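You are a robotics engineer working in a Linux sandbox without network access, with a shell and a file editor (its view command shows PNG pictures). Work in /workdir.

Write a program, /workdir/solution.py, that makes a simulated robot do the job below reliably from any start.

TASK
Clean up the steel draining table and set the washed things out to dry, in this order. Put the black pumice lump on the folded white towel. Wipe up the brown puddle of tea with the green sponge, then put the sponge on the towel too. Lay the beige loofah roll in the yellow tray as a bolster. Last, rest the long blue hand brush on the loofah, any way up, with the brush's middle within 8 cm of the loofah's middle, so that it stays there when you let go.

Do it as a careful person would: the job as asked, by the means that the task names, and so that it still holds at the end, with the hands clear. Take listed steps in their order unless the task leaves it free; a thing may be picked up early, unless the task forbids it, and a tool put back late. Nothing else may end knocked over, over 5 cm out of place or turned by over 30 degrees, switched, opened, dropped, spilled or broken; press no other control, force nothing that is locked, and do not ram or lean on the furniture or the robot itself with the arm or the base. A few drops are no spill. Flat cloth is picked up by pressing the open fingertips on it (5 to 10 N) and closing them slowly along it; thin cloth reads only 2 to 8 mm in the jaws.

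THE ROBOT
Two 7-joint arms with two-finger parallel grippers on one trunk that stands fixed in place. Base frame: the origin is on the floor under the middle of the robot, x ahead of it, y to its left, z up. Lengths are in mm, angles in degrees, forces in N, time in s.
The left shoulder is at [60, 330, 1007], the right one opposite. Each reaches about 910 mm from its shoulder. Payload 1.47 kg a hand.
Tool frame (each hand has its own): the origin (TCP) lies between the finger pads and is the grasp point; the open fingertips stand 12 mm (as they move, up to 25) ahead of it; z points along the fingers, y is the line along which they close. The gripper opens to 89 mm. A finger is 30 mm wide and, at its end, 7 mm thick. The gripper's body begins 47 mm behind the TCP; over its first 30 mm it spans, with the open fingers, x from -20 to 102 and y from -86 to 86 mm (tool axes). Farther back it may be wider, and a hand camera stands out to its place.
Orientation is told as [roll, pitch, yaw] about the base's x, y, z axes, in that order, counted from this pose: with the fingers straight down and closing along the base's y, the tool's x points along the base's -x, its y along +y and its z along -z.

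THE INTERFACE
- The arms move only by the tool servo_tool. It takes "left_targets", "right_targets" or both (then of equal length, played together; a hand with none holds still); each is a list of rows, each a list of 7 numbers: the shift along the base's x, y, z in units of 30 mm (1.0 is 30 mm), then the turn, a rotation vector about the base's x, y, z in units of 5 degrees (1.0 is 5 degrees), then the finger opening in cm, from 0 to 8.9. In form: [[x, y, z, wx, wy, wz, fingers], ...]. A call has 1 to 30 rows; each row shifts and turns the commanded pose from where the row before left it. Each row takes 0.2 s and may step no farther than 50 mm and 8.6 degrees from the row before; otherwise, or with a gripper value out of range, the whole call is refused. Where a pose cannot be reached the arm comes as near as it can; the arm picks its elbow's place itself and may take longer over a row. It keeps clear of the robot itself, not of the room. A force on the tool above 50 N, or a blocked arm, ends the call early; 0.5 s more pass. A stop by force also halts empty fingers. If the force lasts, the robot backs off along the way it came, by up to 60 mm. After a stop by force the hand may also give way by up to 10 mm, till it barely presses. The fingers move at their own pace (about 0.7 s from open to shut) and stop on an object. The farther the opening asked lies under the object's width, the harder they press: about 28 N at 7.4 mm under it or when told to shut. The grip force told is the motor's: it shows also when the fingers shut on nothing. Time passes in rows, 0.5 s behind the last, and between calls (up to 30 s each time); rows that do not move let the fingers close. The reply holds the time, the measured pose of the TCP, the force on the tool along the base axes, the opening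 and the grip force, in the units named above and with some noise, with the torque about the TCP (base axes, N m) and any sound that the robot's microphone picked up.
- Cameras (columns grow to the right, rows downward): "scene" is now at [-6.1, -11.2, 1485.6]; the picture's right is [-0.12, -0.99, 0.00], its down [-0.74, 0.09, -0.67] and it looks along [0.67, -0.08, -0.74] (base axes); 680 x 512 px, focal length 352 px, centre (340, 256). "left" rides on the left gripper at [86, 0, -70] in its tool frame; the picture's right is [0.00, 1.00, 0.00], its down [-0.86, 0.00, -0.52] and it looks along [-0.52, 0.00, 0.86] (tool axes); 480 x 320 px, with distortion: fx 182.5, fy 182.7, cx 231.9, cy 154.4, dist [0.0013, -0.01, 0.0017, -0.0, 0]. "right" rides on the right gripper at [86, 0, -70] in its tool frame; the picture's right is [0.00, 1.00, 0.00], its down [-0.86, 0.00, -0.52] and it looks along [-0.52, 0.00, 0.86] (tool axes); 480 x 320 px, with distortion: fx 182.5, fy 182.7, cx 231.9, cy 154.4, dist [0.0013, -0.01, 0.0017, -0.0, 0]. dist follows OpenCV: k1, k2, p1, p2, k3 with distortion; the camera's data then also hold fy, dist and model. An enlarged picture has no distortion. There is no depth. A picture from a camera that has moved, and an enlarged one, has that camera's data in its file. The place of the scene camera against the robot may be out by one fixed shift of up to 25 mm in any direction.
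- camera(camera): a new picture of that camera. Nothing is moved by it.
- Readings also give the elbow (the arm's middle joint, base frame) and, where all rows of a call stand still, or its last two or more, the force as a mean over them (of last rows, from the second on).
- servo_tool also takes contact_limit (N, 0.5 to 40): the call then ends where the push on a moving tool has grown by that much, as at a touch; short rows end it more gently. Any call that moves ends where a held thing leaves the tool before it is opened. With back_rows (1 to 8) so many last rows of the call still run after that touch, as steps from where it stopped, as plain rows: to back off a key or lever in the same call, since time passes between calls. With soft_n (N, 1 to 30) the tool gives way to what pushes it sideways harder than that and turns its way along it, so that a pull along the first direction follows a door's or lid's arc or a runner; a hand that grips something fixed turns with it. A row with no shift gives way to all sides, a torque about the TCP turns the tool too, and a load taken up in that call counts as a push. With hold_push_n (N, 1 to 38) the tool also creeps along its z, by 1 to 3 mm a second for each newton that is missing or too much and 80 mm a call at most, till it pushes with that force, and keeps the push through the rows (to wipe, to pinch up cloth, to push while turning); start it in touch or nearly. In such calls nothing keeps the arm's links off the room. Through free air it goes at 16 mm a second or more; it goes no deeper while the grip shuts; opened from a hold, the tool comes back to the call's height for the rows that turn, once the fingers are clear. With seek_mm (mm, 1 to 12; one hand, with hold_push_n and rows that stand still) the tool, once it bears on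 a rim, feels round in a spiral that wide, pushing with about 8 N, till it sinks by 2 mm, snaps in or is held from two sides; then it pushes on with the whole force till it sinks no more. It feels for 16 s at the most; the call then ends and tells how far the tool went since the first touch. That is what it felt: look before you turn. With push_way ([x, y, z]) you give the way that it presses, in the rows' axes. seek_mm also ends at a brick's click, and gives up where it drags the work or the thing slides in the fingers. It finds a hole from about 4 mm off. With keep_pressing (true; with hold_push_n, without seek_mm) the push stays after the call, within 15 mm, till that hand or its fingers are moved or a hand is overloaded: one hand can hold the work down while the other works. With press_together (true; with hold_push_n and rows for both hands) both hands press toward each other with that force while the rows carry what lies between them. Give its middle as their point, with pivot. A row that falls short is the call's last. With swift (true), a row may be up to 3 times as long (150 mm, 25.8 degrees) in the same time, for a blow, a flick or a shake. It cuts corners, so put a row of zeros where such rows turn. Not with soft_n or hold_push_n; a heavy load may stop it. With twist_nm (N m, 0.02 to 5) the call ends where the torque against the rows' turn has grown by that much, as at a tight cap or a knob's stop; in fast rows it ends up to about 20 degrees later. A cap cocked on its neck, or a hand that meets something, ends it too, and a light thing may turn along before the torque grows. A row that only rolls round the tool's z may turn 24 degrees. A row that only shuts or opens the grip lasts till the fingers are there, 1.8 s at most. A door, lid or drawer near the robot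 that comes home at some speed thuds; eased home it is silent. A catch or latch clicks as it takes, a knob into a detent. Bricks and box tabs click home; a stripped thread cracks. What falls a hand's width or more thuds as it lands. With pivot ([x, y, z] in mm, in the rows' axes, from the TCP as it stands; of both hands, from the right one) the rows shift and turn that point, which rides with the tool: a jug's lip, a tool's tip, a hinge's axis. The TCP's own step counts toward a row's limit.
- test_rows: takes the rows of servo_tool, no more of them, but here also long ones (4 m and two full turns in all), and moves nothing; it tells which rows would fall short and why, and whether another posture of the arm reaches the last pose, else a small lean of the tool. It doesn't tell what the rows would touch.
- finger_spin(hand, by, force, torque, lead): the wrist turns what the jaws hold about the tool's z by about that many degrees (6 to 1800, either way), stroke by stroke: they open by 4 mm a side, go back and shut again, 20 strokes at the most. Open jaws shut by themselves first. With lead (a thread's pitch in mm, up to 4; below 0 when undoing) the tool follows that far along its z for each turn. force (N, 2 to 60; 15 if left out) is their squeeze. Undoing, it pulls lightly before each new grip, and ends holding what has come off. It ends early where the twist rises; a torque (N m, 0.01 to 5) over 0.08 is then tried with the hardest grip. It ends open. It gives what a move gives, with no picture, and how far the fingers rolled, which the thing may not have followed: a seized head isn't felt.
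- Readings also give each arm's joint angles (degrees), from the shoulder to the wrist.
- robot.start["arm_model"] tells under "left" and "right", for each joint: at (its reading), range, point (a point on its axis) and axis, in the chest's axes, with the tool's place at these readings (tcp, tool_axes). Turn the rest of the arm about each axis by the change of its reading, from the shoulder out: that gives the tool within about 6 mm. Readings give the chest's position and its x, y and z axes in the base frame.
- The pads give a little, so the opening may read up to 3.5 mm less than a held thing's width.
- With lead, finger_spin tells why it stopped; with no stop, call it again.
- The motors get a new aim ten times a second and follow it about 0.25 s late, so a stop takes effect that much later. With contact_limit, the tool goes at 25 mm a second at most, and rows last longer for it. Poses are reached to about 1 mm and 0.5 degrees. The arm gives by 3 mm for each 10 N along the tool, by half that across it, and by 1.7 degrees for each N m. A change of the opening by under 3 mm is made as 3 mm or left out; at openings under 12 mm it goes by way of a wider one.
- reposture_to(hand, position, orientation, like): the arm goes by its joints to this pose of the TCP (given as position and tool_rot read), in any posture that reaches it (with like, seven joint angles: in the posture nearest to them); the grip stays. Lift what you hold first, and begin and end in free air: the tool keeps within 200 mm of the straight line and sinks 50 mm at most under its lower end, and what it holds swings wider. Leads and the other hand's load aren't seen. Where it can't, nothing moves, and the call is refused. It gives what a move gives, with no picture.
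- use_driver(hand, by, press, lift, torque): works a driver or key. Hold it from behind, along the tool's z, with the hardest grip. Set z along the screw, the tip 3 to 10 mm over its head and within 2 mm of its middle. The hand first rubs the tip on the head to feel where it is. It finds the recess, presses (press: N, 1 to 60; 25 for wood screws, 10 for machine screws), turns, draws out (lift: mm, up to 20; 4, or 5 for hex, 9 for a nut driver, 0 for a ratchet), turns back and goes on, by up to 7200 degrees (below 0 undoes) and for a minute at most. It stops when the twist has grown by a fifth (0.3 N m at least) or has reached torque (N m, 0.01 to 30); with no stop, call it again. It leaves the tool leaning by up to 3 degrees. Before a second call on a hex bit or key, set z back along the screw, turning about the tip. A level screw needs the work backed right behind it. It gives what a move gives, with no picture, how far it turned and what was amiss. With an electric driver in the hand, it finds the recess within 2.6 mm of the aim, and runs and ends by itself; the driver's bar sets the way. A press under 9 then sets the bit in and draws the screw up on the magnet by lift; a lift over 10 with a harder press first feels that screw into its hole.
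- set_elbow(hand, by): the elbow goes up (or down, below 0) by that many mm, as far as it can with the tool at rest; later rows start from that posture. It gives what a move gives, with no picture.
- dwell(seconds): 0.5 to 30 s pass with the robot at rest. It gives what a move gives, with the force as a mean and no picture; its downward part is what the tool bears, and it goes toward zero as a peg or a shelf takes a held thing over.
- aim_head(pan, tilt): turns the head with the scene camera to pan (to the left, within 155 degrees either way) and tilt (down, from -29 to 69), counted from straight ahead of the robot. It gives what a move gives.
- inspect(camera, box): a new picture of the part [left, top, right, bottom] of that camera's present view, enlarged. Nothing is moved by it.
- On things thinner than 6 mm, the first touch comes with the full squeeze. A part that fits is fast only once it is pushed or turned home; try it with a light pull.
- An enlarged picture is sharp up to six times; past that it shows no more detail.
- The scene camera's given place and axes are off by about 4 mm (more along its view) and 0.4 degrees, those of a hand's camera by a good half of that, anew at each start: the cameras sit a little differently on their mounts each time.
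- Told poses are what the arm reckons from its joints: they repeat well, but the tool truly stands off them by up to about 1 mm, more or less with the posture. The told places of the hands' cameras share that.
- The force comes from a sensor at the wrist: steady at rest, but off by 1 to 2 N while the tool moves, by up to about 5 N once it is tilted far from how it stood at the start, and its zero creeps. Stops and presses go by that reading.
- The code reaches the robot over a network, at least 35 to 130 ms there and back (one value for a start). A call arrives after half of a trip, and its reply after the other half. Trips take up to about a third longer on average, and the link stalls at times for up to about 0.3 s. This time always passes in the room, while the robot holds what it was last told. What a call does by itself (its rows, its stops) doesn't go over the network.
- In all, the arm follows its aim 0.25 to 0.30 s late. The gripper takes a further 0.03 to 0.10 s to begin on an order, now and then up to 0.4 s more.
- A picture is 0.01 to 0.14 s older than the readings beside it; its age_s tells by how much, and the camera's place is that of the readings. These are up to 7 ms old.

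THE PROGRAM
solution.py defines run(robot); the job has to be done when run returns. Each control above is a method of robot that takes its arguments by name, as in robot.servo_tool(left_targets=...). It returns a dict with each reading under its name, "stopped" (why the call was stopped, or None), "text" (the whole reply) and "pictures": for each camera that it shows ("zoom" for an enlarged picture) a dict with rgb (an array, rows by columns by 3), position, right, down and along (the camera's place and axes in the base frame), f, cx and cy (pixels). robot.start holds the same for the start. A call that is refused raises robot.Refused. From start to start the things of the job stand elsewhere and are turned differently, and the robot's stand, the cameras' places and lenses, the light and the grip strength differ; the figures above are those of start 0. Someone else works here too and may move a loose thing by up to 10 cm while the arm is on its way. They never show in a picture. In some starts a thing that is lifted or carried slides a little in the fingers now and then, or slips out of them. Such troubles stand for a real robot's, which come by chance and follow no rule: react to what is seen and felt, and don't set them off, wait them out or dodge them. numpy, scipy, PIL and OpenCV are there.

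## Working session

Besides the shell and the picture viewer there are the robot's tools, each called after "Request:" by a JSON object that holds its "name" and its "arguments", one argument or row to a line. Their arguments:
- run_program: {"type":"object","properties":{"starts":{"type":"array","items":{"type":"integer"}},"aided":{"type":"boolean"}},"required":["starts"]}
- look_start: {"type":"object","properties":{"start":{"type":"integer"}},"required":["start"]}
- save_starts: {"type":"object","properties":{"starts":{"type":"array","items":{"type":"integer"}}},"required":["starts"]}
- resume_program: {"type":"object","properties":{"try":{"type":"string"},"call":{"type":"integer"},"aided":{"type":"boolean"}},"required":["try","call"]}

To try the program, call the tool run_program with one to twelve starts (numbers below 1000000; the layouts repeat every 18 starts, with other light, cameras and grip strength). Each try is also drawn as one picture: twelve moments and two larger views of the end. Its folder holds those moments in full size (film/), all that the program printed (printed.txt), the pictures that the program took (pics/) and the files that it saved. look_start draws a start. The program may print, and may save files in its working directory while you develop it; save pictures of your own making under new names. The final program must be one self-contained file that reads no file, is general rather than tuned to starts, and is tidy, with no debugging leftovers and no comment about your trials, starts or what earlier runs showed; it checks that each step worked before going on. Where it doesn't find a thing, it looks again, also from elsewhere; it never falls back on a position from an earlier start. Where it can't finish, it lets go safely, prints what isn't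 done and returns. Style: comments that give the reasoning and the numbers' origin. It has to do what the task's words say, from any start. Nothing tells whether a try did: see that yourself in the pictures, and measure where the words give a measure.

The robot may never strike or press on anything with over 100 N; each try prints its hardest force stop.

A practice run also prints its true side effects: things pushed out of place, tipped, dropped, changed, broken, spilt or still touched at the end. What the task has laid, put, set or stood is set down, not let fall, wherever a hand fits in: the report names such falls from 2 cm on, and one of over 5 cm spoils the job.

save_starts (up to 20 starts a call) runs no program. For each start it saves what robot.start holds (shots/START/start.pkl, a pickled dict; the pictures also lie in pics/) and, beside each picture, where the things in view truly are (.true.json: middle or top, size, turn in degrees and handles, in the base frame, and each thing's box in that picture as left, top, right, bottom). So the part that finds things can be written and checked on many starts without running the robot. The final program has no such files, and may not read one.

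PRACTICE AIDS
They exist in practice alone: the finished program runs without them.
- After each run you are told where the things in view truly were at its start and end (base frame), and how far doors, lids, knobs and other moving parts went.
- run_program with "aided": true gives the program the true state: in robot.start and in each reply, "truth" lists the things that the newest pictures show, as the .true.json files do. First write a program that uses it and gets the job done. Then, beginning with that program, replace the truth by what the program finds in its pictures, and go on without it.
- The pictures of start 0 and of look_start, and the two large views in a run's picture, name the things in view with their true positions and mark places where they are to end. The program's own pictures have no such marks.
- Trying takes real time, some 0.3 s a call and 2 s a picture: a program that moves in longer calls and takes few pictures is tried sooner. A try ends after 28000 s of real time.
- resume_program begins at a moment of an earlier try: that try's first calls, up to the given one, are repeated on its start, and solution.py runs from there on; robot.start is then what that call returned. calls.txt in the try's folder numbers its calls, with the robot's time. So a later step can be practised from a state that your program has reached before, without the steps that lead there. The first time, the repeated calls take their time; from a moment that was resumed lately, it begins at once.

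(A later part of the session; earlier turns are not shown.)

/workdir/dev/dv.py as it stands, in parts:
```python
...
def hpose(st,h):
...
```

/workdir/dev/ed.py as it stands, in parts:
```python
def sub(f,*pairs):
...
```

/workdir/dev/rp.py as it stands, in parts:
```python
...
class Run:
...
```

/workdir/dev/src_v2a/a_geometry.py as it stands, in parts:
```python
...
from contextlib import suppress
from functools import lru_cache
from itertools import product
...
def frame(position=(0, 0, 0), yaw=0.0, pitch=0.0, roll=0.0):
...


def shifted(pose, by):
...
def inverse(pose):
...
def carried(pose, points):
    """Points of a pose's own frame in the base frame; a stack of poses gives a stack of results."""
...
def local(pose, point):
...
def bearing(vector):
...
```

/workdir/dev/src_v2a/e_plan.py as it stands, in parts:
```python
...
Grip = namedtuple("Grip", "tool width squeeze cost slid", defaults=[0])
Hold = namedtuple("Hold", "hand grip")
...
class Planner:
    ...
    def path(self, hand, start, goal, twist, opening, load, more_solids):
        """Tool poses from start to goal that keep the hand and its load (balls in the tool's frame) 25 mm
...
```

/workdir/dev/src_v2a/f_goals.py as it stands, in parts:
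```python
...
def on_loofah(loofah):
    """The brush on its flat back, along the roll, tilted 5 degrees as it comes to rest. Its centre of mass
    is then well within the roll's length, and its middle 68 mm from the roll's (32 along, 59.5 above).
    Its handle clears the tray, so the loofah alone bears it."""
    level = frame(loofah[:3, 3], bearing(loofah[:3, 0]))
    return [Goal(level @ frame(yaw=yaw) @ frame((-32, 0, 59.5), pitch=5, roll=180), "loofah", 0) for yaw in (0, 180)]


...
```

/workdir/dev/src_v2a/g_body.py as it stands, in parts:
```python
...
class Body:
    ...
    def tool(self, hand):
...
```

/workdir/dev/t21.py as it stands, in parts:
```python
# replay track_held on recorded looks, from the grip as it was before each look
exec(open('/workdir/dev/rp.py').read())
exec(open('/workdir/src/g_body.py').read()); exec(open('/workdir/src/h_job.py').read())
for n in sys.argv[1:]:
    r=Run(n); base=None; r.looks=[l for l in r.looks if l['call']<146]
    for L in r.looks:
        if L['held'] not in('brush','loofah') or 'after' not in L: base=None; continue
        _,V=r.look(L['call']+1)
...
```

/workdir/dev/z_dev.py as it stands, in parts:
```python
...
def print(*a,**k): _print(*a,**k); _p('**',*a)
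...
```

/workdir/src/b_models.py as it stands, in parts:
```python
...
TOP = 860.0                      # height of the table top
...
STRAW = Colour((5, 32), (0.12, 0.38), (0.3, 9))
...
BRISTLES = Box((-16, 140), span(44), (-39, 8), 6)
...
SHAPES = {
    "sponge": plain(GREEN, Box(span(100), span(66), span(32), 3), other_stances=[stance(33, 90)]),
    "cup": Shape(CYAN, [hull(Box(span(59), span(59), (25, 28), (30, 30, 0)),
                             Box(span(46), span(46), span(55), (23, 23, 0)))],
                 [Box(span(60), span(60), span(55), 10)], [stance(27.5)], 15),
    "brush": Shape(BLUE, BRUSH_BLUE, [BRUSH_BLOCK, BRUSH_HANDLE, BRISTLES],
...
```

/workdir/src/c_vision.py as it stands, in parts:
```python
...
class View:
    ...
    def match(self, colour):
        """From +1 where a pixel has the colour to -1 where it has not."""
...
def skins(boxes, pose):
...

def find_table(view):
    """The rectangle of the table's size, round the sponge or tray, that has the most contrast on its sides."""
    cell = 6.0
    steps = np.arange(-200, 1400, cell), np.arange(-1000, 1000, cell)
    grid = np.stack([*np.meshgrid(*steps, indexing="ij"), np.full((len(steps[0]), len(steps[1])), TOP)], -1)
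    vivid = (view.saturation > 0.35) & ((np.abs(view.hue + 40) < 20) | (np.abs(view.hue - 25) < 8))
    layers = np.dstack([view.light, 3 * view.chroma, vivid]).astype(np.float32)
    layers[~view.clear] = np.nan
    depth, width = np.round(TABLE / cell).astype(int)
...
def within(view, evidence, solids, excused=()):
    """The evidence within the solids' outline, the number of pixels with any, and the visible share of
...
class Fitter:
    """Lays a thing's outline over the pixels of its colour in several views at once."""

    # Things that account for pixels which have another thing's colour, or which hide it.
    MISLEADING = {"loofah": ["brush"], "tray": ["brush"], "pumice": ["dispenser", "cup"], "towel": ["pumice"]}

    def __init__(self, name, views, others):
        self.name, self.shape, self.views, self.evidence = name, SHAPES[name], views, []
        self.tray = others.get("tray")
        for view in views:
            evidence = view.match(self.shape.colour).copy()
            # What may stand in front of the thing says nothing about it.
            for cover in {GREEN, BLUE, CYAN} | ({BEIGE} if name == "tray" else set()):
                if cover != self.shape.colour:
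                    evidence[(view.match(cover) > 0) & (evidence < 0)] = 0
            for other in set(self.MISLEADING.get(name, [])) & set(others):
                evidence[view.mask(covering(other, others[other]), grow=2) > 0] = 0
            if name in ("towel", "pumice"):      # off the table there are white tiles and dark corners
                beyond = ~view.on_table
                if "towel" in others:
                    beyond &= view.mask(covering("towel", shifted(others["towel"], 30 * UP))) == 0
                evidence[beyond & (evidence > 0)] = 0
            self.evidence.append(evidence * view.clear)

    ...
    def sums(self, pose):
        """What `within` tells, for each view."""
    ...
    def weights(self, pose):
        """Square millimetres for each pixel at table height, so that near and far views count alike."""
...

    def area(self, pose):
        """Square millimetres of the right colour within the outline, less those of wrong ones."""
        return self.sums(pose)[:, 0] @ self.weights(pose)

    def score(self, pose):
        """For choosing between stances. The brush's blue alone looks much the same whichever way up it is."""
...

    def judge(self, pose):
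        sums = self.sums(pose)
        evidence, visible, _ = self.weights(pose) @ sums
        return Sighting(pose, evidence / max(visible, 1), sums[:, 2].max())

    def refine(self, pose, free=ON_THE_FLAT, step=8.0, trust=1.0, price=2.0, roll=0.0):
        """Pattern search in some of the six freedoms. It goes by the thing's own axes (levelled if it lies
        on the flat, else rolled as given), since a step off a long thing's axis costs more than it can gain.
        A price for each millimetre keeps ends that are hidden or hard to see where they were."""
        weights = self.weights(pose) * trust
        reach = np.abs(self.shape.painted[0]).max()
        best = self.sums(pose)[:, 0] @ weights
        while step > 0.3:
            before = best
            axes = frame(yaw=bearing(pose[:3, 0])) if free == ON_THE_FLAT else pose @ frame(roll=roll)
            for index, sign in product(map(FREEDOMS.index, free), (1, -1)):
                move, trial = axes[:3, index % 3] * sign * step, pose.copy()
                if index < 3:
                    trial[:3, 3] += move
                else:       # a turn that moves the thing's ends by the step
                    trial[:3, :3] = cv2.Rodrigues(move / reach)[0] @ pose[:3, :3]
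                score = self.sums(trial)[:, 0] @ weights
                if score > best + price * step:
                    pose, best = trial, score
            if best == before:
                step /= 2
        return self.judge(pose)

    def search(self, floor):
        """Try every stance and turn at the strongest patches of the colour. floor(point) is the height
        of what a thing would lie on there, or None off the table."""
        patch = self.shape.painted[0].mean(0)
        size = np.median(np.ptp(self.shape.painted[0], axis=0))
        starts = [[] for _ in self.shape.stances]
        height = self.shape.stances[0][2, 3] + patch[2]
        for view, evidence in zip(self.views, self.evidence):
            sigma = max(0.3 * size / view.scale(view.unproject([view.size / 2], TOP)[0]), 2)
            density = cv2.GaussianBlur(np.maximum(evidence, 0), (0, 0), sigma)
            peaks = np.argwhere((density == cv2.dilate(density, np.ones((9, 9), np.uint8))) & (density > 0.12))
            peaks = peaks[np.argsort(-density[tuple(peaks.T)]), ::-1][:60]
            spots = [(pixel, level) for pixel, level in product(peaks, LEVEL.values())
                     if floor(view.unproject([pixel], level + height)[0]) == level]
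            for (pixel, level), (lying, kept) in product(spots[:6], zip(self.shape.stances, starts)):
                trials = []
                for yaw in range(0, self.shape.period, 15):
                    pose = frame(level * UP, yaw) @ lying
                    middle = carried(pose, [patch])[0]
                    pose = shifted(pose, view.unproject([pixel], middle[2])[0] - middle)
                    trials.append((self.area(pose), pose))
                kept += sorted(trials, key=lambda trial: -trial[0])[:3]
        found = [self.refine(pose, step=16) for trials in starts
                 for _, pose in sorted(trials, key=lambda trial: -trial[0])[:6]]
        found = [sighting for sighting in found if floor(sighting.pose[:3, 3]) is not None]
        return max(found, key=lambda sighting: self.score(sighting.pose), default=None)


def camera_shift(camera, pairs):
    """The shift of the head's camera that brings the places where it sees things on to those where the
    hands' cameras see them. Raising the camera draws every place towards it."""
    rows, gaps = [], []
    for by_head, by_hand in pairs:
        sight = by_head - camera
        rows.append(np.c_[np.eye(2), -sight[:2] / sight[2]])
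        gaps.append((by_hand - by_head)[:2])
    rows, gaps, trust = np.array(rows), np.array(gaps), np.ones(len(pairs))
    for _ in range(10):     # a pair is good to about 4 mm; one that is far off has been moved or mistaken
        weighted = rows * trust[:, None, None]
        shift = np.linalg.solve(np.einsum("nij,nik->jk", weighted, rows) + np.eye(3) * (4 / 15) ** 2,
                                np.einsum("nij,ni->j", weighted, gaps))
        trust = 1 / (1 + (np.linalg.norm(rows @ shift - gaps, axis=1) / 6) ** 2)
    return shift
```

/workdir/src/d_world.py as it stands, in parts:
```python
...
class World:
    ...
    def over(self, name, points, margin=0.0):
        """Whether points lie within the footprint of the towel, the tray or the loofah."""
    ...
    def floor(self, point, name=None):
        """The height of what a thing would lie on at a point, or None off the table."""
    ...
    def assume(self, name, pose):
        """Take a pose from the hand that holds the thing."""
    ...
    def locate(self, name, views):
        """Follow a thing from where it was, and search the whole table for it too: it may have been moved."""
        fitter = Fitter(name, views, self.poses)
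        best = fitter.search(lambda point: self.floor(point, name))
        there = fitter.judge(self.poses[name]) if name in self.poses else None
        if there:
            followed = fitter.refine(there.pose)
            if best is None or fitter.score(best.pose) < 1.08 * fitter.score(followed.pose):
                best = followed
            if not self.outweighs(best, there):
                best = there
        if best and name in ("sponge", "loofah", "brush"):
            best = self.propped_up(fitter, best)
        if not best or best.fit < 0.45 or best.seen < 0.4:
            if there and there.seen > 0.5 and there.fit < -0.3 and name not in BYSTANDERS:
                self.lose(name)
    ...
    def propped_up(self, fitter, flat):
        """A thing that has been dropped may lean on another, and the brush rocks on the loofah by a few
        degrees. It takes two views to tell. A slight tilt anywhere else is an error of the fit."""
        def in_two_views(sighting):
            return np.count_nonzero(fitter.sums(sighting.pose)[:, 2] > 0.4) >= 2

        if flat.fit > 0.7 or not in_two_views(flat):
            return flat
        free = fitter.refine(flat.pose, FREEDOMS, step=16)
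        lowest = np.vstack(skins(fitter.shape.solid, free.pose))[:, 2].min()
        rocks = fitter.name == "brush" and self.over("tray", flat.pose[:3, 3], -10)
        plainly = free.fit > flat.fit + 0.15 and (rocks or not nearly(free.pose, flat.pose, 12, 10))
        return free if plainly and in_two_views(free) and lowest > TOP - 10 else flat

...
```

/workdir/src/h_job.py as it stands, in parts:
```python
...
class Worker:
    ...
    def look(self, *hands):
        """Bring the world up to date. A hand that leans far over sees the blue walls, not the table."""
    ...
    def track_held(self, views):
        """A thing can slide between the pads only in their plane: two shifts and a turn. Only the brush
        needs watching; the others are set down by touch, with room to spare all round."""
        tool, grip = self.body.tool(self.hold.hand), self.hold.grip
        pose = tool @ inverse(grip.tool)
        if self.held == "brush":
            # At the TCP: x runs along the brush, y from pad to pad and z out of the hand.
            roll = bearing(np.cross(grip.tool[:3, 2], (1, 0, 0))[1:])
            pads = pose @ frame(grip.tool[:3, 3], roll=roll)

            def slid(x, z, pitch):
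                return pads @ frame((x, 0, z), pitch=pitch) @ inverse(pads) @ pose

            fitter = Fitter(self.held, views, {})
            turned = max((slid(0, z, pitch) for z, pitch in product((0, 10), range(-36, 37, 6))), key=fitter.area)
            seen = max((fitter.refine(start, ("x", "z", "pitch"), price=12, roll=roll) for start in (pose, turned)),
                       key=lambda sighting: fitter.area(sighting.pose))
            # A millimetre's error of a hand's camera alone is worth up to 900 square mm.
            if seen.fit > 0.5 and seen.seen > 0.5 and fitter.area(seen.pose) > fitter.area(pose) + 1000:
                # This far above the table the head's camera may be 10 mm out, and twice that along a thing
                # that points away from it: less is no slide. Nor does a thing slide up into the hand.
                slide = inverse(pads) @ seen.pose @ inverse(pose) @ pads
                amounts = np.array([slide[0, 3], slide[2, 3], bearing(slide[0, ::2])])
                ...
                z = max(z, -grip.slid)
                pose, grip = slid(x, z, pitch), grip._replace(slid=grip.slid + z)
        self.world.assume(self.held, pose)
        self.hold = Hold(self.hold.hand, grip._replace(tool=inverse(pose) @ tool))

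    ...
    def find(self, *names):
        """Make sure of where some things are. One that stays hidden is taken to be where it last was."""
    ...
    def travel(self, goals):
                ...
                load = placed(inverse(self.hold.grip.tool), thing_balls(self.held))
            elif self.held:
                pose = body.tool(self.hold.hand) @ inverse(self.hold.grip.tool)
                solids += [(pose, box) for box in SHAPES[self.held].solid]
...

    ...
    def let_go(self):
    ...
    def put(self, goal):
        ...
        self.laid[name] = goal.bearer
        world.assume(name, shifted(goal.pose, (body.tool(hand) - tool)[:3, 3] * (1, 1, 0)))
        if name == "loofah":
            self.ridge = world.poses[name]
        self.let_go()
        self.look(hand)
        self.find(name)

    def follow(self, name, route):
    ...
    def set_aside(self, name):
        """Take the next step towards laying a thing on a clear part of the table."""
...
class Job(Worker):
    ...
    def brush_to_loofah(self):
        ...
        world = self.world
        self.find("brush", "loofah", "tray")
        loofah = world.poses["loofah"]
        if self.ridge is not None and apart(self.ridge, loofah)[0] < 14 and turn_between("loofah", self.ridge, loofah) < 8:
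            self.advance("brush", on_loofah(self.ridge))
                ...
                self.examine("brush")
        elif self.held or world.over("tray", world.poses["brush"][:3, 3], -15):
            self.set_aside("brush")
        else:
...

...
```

View /workdir/v/a.png

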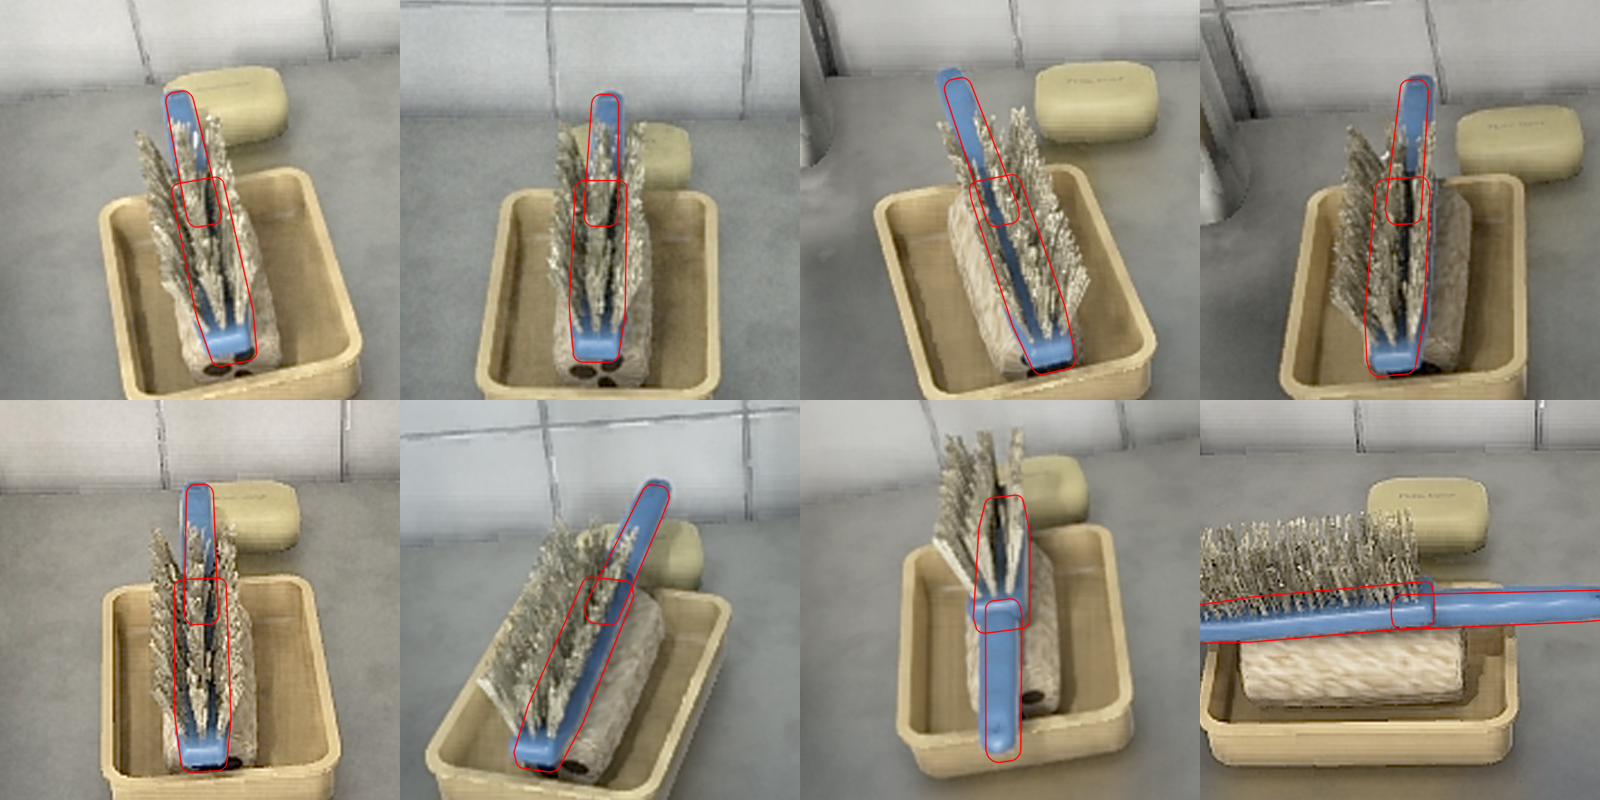

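```bash
cd /workdir && cat > /tmp/e4.py <<'EOF'
import sys; sys.path.insert(0,'/workdir/dev')
from ed import sub
sub('src/c_vision.py',
('''"towel": ["pumice"]}''','''"towel": ["pumice"],
                  "soap": ["brush"]}'''),
('''        self.name, self.shape, self.views, self.evidence = name, SHAPES[name], views, []
''','''        self.name, self.shape, self.views, self.evidence = name, SHAPES[name], views, []
        self.half_length = np.abs(self.shape.painted[0]).max()
'''),
('''        reach = np.abs(self.shape.painted[0]).max()
''',''),
('cv2.Rodrigues(move / reach)','cv2.Rodrigues(move / self.half_length)'),
('''        found = [sighting for sighting in found if floor(sighting.pose[:3, 3]) is not None]
        return max(found, key=lambda sighting: self.score(sighting.pose), default=None)
''','''
        def merit(sighting):
            """A thing looks much the same lower down on the line of sight, where it would cut into another."""
            spine = carried(sighting.pose, np.outer((-0.7, 0, 0.7), (self.half_length, 0, 0)))
            sunk = max(floor(point) or TOP for point in spine) > underside(self.name, sighting.pose) + 10
            return self.score(sighting.pose) / (1 + sunk)

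        return max((sighting for sighting in found if floor(sighting.pose[:3, 3])), key=merit, default=None)
'''),
('''def find_table(view):''','''def underside(name, pose):
    return np.vstack(skins(SHAPES[name].solid, pose))[:, 2].min()


def find_table(view):'''))
sub('src/d_world.py',
('''        lowest = np.vstack(skins(fitter.shape.solid, free.pose))[:, 2].min()
''',''),
('and lowest > TOP - 10 else','and underside(fitter.name, free.pose) > TOP - 10 else'))
sub('src/f_goals.py',('68 mm from the roll\'s (32 along','66 mm from the roll\'s (28 along'),('(-32, 0, 59.5)','(-28, 0, 59.5)'))
s=open('src/h_job.py').read()
a=s.index("            # A millimetre's error of a hand's camera"); b=s.index('        self.world.assume(self.held, pose)')
s=s[:a]+'''            # This far above the table the head's camera may be 10 mm out, and twice that along a thing that
            # points away from it. A slide has to explain a tenth more of the brush than such an error does.
            doubt = 12 if len(views) > 1 else 22
            unslid = max(fitter.area(slid(*error))
                         for error in product(np.linspace(-doubt, doubt, 7), range(-10, 11, 2), (-2, 0, 2)))
            if seen.fit > 0.5 and seen.seen > 0.5 and fitter.area(seen.pose) > unslid + 500:
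                slide = inverse(pads) @ seen.pose @ inverse(pose) @ pads
                x, z = slide[0, 3], max(slide[2, 3], -grip.slid)       # nothing slides up into the hand
                pose, grip = slid(x * (abs(x) > doubt), z, bearing(slide[0, ::2])), grip._replace(slid=grip.slid + z)
'''+s[b:]
open('src/h_job.py','w').write(s)
sub('src/h_job.py',
('''        world.assume(name, shifted(goal.pose, (body.tool(hand) - tool)[:3, 3] * (1, 1, 0)))
        if name == "loofah":
            self.ridge = world.poses[name]
        self.let_go()
        self.look(hand)
        self.find(name)
''','''        pose = shifted(goal.pose, (body.tool(hand) - tool)[:3, 3] * (1, 1, 0))
        world.assume(name, pose)
        self.let_go()
        self.look(hand)
        self.find(name)
        if name == "loofah":       # the pads have centred it across its axis; along that, the cameras know better
            self.ridge = pose @ frame(local(pose, world.poses[name][:3, 3]) * (1, 0, 0))
'''),
('''        self.find("brush", "loofah", "tray")
        loofah = world.poses["loofah"]
''','''        self.find("brush", "tray")
        if not self.held and world.over("tray", world.poses["brush"][:3, 3], -15):
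            return self.set_aside("brush")
        self.find("loofah")
        loofah = world.poses["loofah"]
'''),
('''        elif self.held or world.over("tray", world.poses["brush"][:3, 3], -15):
''','''        elif self.held:
'''))
EOF
python3 /tmp/e4.py && ./build.sh && sed -i "s/; r.looks=\[l for l in r.looks if l\['call'\]<146\]//; s/not in('brush','loofah')/!='brush'/" dev/t21.py && (python3 dev/t21.py 040_start14 040_start2 $(ls runs | grep -E '^(041|042)') > /tmp/a.txt 2>&1 & python3 dev/t21.py $(ls runs | grep -E '^(044)') > /tmp/b.txt 2>&1; wait; cat /tmp/a.txt /tmp/b.txt); python3 dev/t14.py 044_start75 120 225 | cut -c1-150
```

```text
1904 solution.py
040_start14 112 2 brush slid 12.9 5.7 [-0. -2.  3.] tilt err -1
041_start36 134 2 brush slid 9.9 8.5 [  2.  -0. -14.] tilt err 2
041_start36 137 2 brush slid 9.9 6.5 [ 4. -1. -0.] tilt err 2
041_start64 122 2 brush slid 0.0 5.7 [-2. -1.  5.] tilt err -1
041_start64 125 2 brush slid 0.0 0.0 [-2. -1. 11.] tilt err 2
042_start60 119 2 brush slid 0.0 0.0 [ 0.  2. -4.] tilt err 4
042_start61 120 2 brush slid 10.8 11.2 [  0.   1. -20.] tilt err -1
042_start61 123 2 brush slid 0.0 0.0 [ -0.   1. -19.] tilt err -1
042_start61 126 2 brush slid 0.0 0.0 [ -0.   1. -19.] tilt err -1
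042_start63 115 2 brush slid 8.0 8.7 [  1.  -0. -12.] tilt err 1
042_start63 118 2 brush slid 0.0 0.0 [  1.  -1. -12.] tilt err 1
042_start66 98 1 brush slid 5.5 4.8 [ 0.  3. -0.] tilt err 0
042_start66 111 2 brush slid 9.5 17.2 [ -2.   1. -28.] tilt err -7
042_start66 114 2 brush slid 0.0 0.0 [ -3.   1. -25.] tilt err -7
042_start66 117 2 brush slid 0.0 0.0 [ -2.   1. -26.] tilt err -7
042_start66 120 2 brush slid 0.0 0.0 [  3.  -0. -21.] tilt err 16
042_start66 123 2 brush slid 9.5 16.4 [ 3. -1.  4.] tilt err -0
042_start66 126 2 brush slid 0.0 0.0 [ 4. -0. 11.] tilt err -2
044_start72 119 1 brush slid 8.3 6.7 [ 1.  2. -0.] tilt err -0
044_start75 117 2 brush slid 6.6 17.2 [ -3.  -1. -20.] tilt err -7
044_start75 255 2 brush slid 0.0 0.0 [0. 3. 3.] tilt err 4
044_start77 131 2 brush slid 9.6 11.6 [  3.   0. -15.] tilt err -1
044_start81 111 2 brush slid 9.4 11.8 [ -1.   1. -15.] tilt err -2
044_start88 101 1 brush slid 0.0 10.4 [-3.  2.  1.] tilt err 0
044_start88 114 2 brush slid 10.0 12.0 [ -2.  -0. -19.] tilt err -1
044_start88 177 2 brush slid 10.6 12.0 [ -3.  -0. -21.] tilt err -1
124 2 spo(8,0,-1|-0) cup bru(6,1,3|0) tra soa?(-0,1,0|-5) dis? tow?(12,1,0|2) loo? pum(8,0,-1|10) 2.2s
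128 1 spo(8,0,-1|-0) cup bru(34,5,-21|1) tra soa(-0,1,0|-5) dis tow?(12,1,0|2) loo? pum(8,0,-1|10) 1.1s
129 1 spo(8,0,-1|-0) cup bru(34,5,-21|1) tra soa(-0,1,0|-5) dis tow?(12,1,0|2) loo? pum(8,0,-1|10) 1.1s
131 2 spo(8,0,-1|-0) cup bru! tra soa(-0,1,0|-5) dis tow?(12,1,0|2) loo? pum(8,0,-1|10) 2.4s
135 2 spo(8,0,-1|-0) cup bru! tra soa(-0,1,0|-5) dis tow?(12,1,0|2) loo? pum! 2.2s
139 2 spo(8,0,-1|-0) cup bru! tra soa(-0,1,0|-5) dis tow?(12,1,0|2) loo? pum! 2.3s
143 2 spo(8,0,-1|-0) cup bru! tra soa(-0,1,0|-5) dis tow?(12,1,0|2) loo? pum! 2.3s
147 2 spo(8,0,-1|-0) cup bru! tra soa?(-0,1,0|-5) dis? tow?(12,1,0|2) loo? pum! 2.4s
157 2 spo?(8,0,-1|-0) cup? bru#! tra? soa?(-0,1,0|-5) dis? tow?(12,1,0|2) loo? pum! 0.7s
164 2 spo?(8,0,-1|-0) cup bru! tra soa?(-0,1,0|-5) dis? tow?(12,1,0|2) loo pum?! 1.9s
174 2 spo?(8,0,-1|-0) cup bru! tra soa?(-0,1,0|-5) dis? tow?(12,1,0|2) loo pum?! 2.0s
183 2 spo(8,0,-1|-0) cup bru#!(-6,-1,-17|0) tra soa?(-0,1,0|-5) dis? tow?(12,1,0|2) loo pum! 1.0s
189 2 spo cup bru?!(-21,-1,4|-0) tra soa(-0,1,0|-5) dis? tow?(12,1,0|2) loo?(10,-1,-0|0) pum! 2.2s
194 1 spo(11,1,-1|-0) cup bru(37,4,-20|-1) tra soa(-0,1,0|-5) dis tow?(12,1,0|2) loo?(10,-1,-0|0) pum! 1.1s
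203 1 spo(11,1,-1|-0) cup bru(37,4,-20|-1) tra soa(-0,1,0|-5) dis tow?(12,1,0|2) loo?(10,-1,-0|0) pum! 1.1s
205 2 spo(11,1,-1|-0) cup bru(37,4,-20|-1) tra soa(-0,1,0|-5) dis tow?(12,1,0|2) loo?(10,-1,-0|0) pum! 2.3s
209 2 spo(11,1,-1|-0) cup bru(-3,22,-20|-2) tra soa(-0,1,0|-5) dis tow?(12,1,0|2) loo?(10,-1,-0|0) pum! 2.5s
213 2 spo(11,1,-1|-0) cup bru(1,-16,-20|1) tra soa(-0,1,0|-5) dis tow?(12,1,0|2) loo(-3,-6,-0|0) pum! 2.3s
221 2 spo cup bru(-3,5,7|0) tra soa(-0,1,0|-5) dis? tow?(12,1,0|2) loo(-3,-6,-0|0) pum! 2.4s
226 1 spo(10,-0,-1|1) cup bru(-3,5,7|0) tra soa(-0,1,0|-5) dis tow?(12,1,0|2) loo?(-3,-6,-0|0) pum! 0.8s
```

```bash
cd /workdir && cat > dev/t28.py <<'EOF'
# best nuisance-only and best free fit of the held brush, from the grip as first taken
exec(open('/workdir/dev/rp.py').read())
for n in sys.argv[1:]:
    r=Run(n); base=None
    for L in r.looks:
        if L['held']!='brush' or 'after' not in L: base=None; continue
        _,V=r.look(L['call']+1)
        if base is None or base.hand!=L['hold'][0]: base=Hold(L['hold'][0],Grip(*L['hold'][1]))
        tool=hpose(L['state'],base.hand); grip=base.grip; pose=tool@inverse(grip.tool); T=L['truth'].get(L['held'])
        roll=bearing(np.cross(grip.tool[:3,2],(1,0,0))[1:]); pads=pose@frame(grip.tool[:3,3],roll=roll)
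        slid=lambda x,z,p: pads@frame((x,0,z),pitch=p)@inverse(pads)@pose
        F=Fitter(L['held'],V,{}); area=F.area
        turned=max((slid(0,z,p) for z,p in product((0,10),range(-36,37,6))),key=area)
        seen=max((F.refine(s,("x","z","pitch"),price=12,roll=roll) for s in (pose,turned)),key=lambda s:area(s.pose))
        doubt=12 if len(V)>1 else 22
        un=max((slid(*e) for e in product(np.linspace(-doubt,doubt,7),range(-10,11,2),(-2,0,2))),key=area)
        sl=inverse(pads)@seen.pose@inverse(pose)@pads
        e=local(pads,np.array(T[0]))-local(pads,pose[:3,3]); dt=T[2]-np.degrees(np.arccos(np.clip(pose[2,2],-1,1)))
        g=area(seen.pose)-area(un)
        if g>300 or np.abs(e).max()>6 or abs(dt)>3: print(n[2:],L['call']+1,len(V),'area %.0f gain %.0f'%(area(un),g),'fit %.2f %.2f'%(F.judge(un).fit,seen.fit),'found %.0f %.0f %.0f'%(sl[0,3],sl[2,3],bearing(sl[0,::2])),'true',e.round(0),'%.0f'%dt,(F.sums(seen.pose)[:,0]*F.weights(pose)-F.sums(un)[:,0]*F.weights(pose)).round())
EOF
(python3 dev/t28.py 040_start14 040_start2 $(ls runs | grep -E '^(041|042)') > /tmp/a.txt 2>&1 & python3 dev/t28.py $(ls runs | grep -E '^(044)') > /tmp/b.txt 2>&1; wait; cat /tmp/a.txt /tmp/b.txt)
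```

```text
0_start14 100 1 area 2825 gain 205 fit 0.78 0.88 found 16 2 -1 true [ 7. -1.  1.] 0 [194.]
0_start14 112 2 area 5522 gain 1817 fit 0.62 0.89 found -13 -6 6 true [-13.  -0.   7.] 5 [1791.   20.]
0_start14 115 2 area 4298 gain 1220 fit 0.70 0.89 found -12 -5 5 true [-13.  -0.   6.] 4 [1211.    4.]
0_start14 118 2 area 4402 gain 987 fit 0.70 0.88 found -12 -5 5 true [-14.   0.   6.] 5 [979.   4.]
1_start36 134 2 area 4042 gain 651 fit 0.84 0.96 found -1 10 9 true [ 2. -0.  0.] 0 [320.  71.]
1_start36 140 2 area 3881 gain 386 fit 0.71 0.80 found 7 4 10 true [ 2. -0.  0.] 1 [-465.  -59.]
1_start41 136 2 area 4110 gain 337 fit 0.85 0.89 found 3 0 5 true [3. 2. 1.] 0 [281. 371.]
1_start41 139 2 area 3882 gain 349 fit 0.88 0.95 found -7 11 6 true [3. 1. 2.] -0 [110.  27.]
1_start49 133 2 area 8570 gain 323 fit 0.90 0.91 found 3 -5 1 true [ 5.  0. -0.] 1 [304.   9.]
1_start49 136 2 area 7863 gain 341 fit 0.91 0.92 found 5 -5 1 true [ 4.  0. -0.] 0 [299.  21.]
1_start64 122 2 area 7005 gain 1660 fit 0.74 0.93 found 1 -1 6 true [ 3.  0. 11.] 5 [1436.  297.]
1_start64 125 2 area 4316 gain 4100 fit 0.49 0.91 found 1 2 9 true [ 4. -0. 17.] 2 [3771.  406.]
2_start60 106 1 area 3243 gain 392 fit 0.75 0.86 found 3 4 3 true [0. 0. 5.] -0 [366.]
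2_start60 119 2 area 6097 gain 167 fit 0.88 0.90 found 1 -7 -2 true [ 2.  0. -4.] -4 [160.  -1.]
2_start61 120 2 area 3775 gain 854 fit 0.79 0.92 found -2 11 11 true [ 1. -0. -3.] 0 [-20. -91.]
2_start61 123 2 area 4007 gain 799 fit 0.77 0.88 found 1 10 11 true [ 0. -1. -3.] 0 [   5. -230.]
2_start61 126 2 area 3689 gain 763 fit 0.83 0.95 found -2 10 10 true [ 1. -1. -2.] -0 [206. -73.]
2_start62 100 1 area 2661 gain 324 fit 0.63 0.78 found -5 2 3 true [ 2. -0.  4.] 0 [333.]
2_start63 115 2 area 3781 gain 720 fit 0.84 0.94 found -2 8 9 true [1. 0. 1.] 0 [215. 107.]
2_start63 118 2 area 3920 gain 312 fit 0.86 0.92 found -0 4 7 true [1. 1. 1.] -0 [189. 211.]
2_start66 98 1 area 1497 gain 1575 fit 0.40 0.84 found -3 6 -5 true [-1.  0.  1.] -0 [1548.]
2_start66 111 2 area 2250 gain 679 fit 0.81 0.85 found 4 9 17 true [-1. -0. -3.] 0 [116.  -3.]
2_start66 114 2 area 2043 gain 587 fit 0.49 0.67 found 2 9 13 true [-1. -0. -0.] 0 [ 51. -22.]
2_start66 117 2 area 2096 gain 672 fit 0.72 0.85 found -2 10 12 true [-1. -1. -0.] 0 [105.   4.]
2_start66 120 2 area 2272 gain 707 fit 0.76 0.88 found 1 11 16 true [ 0. -0.  4.] 1 [92. 72.]
2_start66 126 2 area 2164 gain 513 fit 0.69 0.80 found 2 10 12 true [ 2. -1. 10.] 3 [191.  15.]
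2_start71 115 2 area 10817 gain 436 fit 0.93 0.93 found -1 -6 -1 true [-4. -1. -2.] -1 [371.  37.]
2_start71 118 2 area 9902 gain 427 fit 0.91 0.92 found -1 -6 -1 true [-4. -1. -1.] -1 [356.  11.]
4_start72 119 1 area 139 gain 3240 fit 0.03 0.89 found -6 8 7 true [ 4.  0. 15.] 0 [3268.]
4_start73 114 2 area 7996 gain 309 fit 0.84 0.85 found 2 -7 1 true [-1. -0.  1.] 0 [171. 114.]
4_start73 117 2 area 7982 gain 360 fit 0.84 0.85 found 1 -6 1 true [-1. -1.  0.] 0 [281.  57.]
4_start75 117 2 area 2705 gain 727 fit 0.82 0.91 found 6 7 17 true [-2.  1.  2.] 0 [  56. -604.]
4_start75 183 2 area 2390 gain 479 fit 0.84 0.83 found -2 11 18 true [-3.  1. -1.] -1 [  76. -350.]
4_start75 255 2 area 6832 gain 115 fit 0.92 0.93 found 1 -5 -3 true [-3. -0.  3.] -4 [123. -10.]
4_start77 131 2 area 3921 gain 503 fit 0.87 0.96 found 3 10 12 true [ 4. -0.  0.] 0 [181. -61.]
4_start81 111 2 area 3474 gain 532 fit 0.81 0.89 found 6 9 12 true [-1. -1.  1.] 0 [-14. 141.]
4_start86 114 2 area 7156 gain 74 fit 0.90 0.92 found 6 -2 2 true [ 3. -1.  8.] 2 [46. 11.]
4_start88 101 1 area -663 gain 3668 fit -0.17 0.91 found 6 -3 10 true [ 3. -1. 15.] -0 [3755.]
4_start88 114 2 area 2531 gain 511 fit 0.85 0.89 found 0 10 12 true [-1.  0.  2.] -1 [51. 78.]
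4_start88 177 2 area 2391 gain 544 fit 0.85 0.91 found -3 11 12 true [-2.  0.  1.] -1 [48. 65.]
```

```bash
cd /workdir && cat > /tmp/e5.py <<'EOF'
import sys; sys.path.insert(0,'/workdir/dev')
from ed import sub
s=open('src/c_vision.py').read()
a=s.index('    def area(self, pose):'); b=s.index('    def judge(self, pose):')
s=s[:a]+'''    def area(self, pose, weights=None):
        """Square millimetres of the right colour within the outline, less those of wrong ones."""
        return self.sums(pose)[:, 0] @ (self.weights(pose) if weights is None else weights)

    def merit(self, pose, floor):
        """For choosing between stances and heights. The brush's blue alone looks much the same whichever way
        up it is, and anything looks much the same lower down the line of sight, where it cuts into others."""
        merit = self.area(pose)
        if self.name == "brush":
            merit += 0.3 * self.weights(pose) @ [
                within(view, np.maximum(view.match(STRAW), 0) * view.clear, skins([BRISTLES], pose))[0]
                for view in self.views]
        spine = carried(pose, np.outer((-0.7, 0, 0.7), (self.half_length, 0, 0)))
        sunk = max(floor(point) or TOP for point in spine) > underside(self.name, pose) + 10
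        return merit - sunk * abs(merit) / 2

'''+s[b:]
a=s.index("\n        def merit(sighting):"); b=s.index('\n\ndef camera_shift')
s=s[:a]+'''        return max((sighting for sighting in found if floor(sighting.pose[:3, 3])),
                   key=lambda sighting: self.merit(sighting.pose, floor), default=None)
'''+s[b:]
open('src/c_vision.py','w').write(s)
sub('src/c_vision.py',('best = self.sums(pose)[:, 0] @ weights','best = self.area(pose, weights)'),('score = self.sums(trial)[:, 0] @ weights','score = self.area(trial, weights)'))
sub('src/a_geometry.py',('import lru_cache','import lru_cache, partial'))
sub('src/d_world.py',
('''        fitter = Fitter(name, views, self.poses)
        best = fitter.search(lambda point: self.floor(point, name))
''','''        fitter, floor = Fitter(name, views, self.poses), partial(self.floor, name=name)
        best = fitter.search(floor)
'''),
('fitter.score(best.pose) < 1.08 * fitter.score(followed.pose)','fitter.merit(best.pose, floor) < 1.08 * fitter.merit(followed.pose, floor)'))
sub('src/h_job.py',
('''            turned = max((slid(0, z, pitch) for z, pitch in product((0, 10), range(-36, 37, 6))), key=fitter.area)
''','''            area = partial(fitter.area, weights=fitter.weights(pose))
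            turned = max((slid(0, z, pitch) for z, pitch in product((0, 10), range(-36, 37, 6))), key=area)
'''),
('key=lambda sighting: fitter.area(sighting.pose))','key=lambda sighting: area(sighting.pose))'),
('''A slide has to explain a tenth more of the brush than such an error does.''','''A slide has to explain a sixth more of the brush than such an error does.'''),
('unslid = max(fitter.area(slid(*error))','unslid = max(area(slid(*error))'),
('fitter.area(seen.pose) > unslid + 500','area(seen.pose) > unslid + 800'))
EOF
python3 /tmp/e5.py && ./build.sh && grep -n "\.score(" src/*.py; (python3 dev/t21.py 040_start14 040_start2 $(ls runs | grep -E '^(041|042)') > /tmp/a.txt 2>&1 & python3 dev/t21.py $(ls runs | grep -E '^(044)') > /tmp/b.txt 2>&1; wait; cat /tmp/a.txt /tmp/b.txt); python3 dev/t14.py 044_start75 120 225 | sed -E 's/spo.*bru/bru/; s/tra .*loo/loo/; s/pum.*//'
```

```text
1903 solution.py
040_start14 112 2 brush slid 12.9 5.7 [-0. -2.  3.] tilt err -1
041_start64 122 2 brush slid 0.0 5.7 [-2. -1.  5.] tilt err -1
041_start64 125 2 brush slid 0.0 0.0 [-2. -1. 11.] tilt err 2
042_start60 119 2 brush slid 0.0 0.0 [ 0.  2. -4.] tilt err 4
042_start66 98 1 brush slid 5.5 4.8 [ 0.  3. -0.] tilt err 0
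042_start66 126 2 brush slid 0.0 0.0 [-1.  1. 10.] tilt err -3
044_start72 119 1 brush slid 8.3 6.7 [ 1.  2. -0.] tilt err -0
044_start75 255 2 brush slid 0.0 0.0 [0. 3. 3.] tilt err 4
044_start88 101 1 brush slid 0.0 10.4 [-3.  2.  1.] tilt err 0
124 2 bru(6,1,3|0) loo? 
128 1 bru?(6,1,3|0) loo? 
129 1 bru?(6,1,3|0) loo? 
131 2 bru! loo? 
135 2 bru! loo? 
139 2 bru! loo 
143 2 bru! loo? 
147 2 bru! loo? 
157 2 bru#! tra? soa?(-0,1,0|-5) dis? tow?(12,1,0|2) loo? 
164 2 bru! loo 
174 2 bru! loo 
183 2 bru#!(-6,-1,-17|0) loo 
189 2 bru?!(-21,-1,4|-0) loo?(10,-1,-0|0) 
194 1 bru?!(-21,-1,4|-0) loo?(10,-1,-0|0) 
203 1 bru?!(-21,-1,4|-0) loo?(10,-1,-0|0) 
205 2 bru(14,3,4|-1) loo?(10,-1,-0|0) 
209 2 bru(15,1,4|-5) loo?(10,-1,-0|0) 
213 2 bru(-3,5,4|4) loo(-2,-6,-0|0) 
221 2 bru(-3,5,7|0) loo(-2,-6,-0|0) 
226 1 bru(-3,5,7|0) loo?(-2,-6,-0|0) 
```

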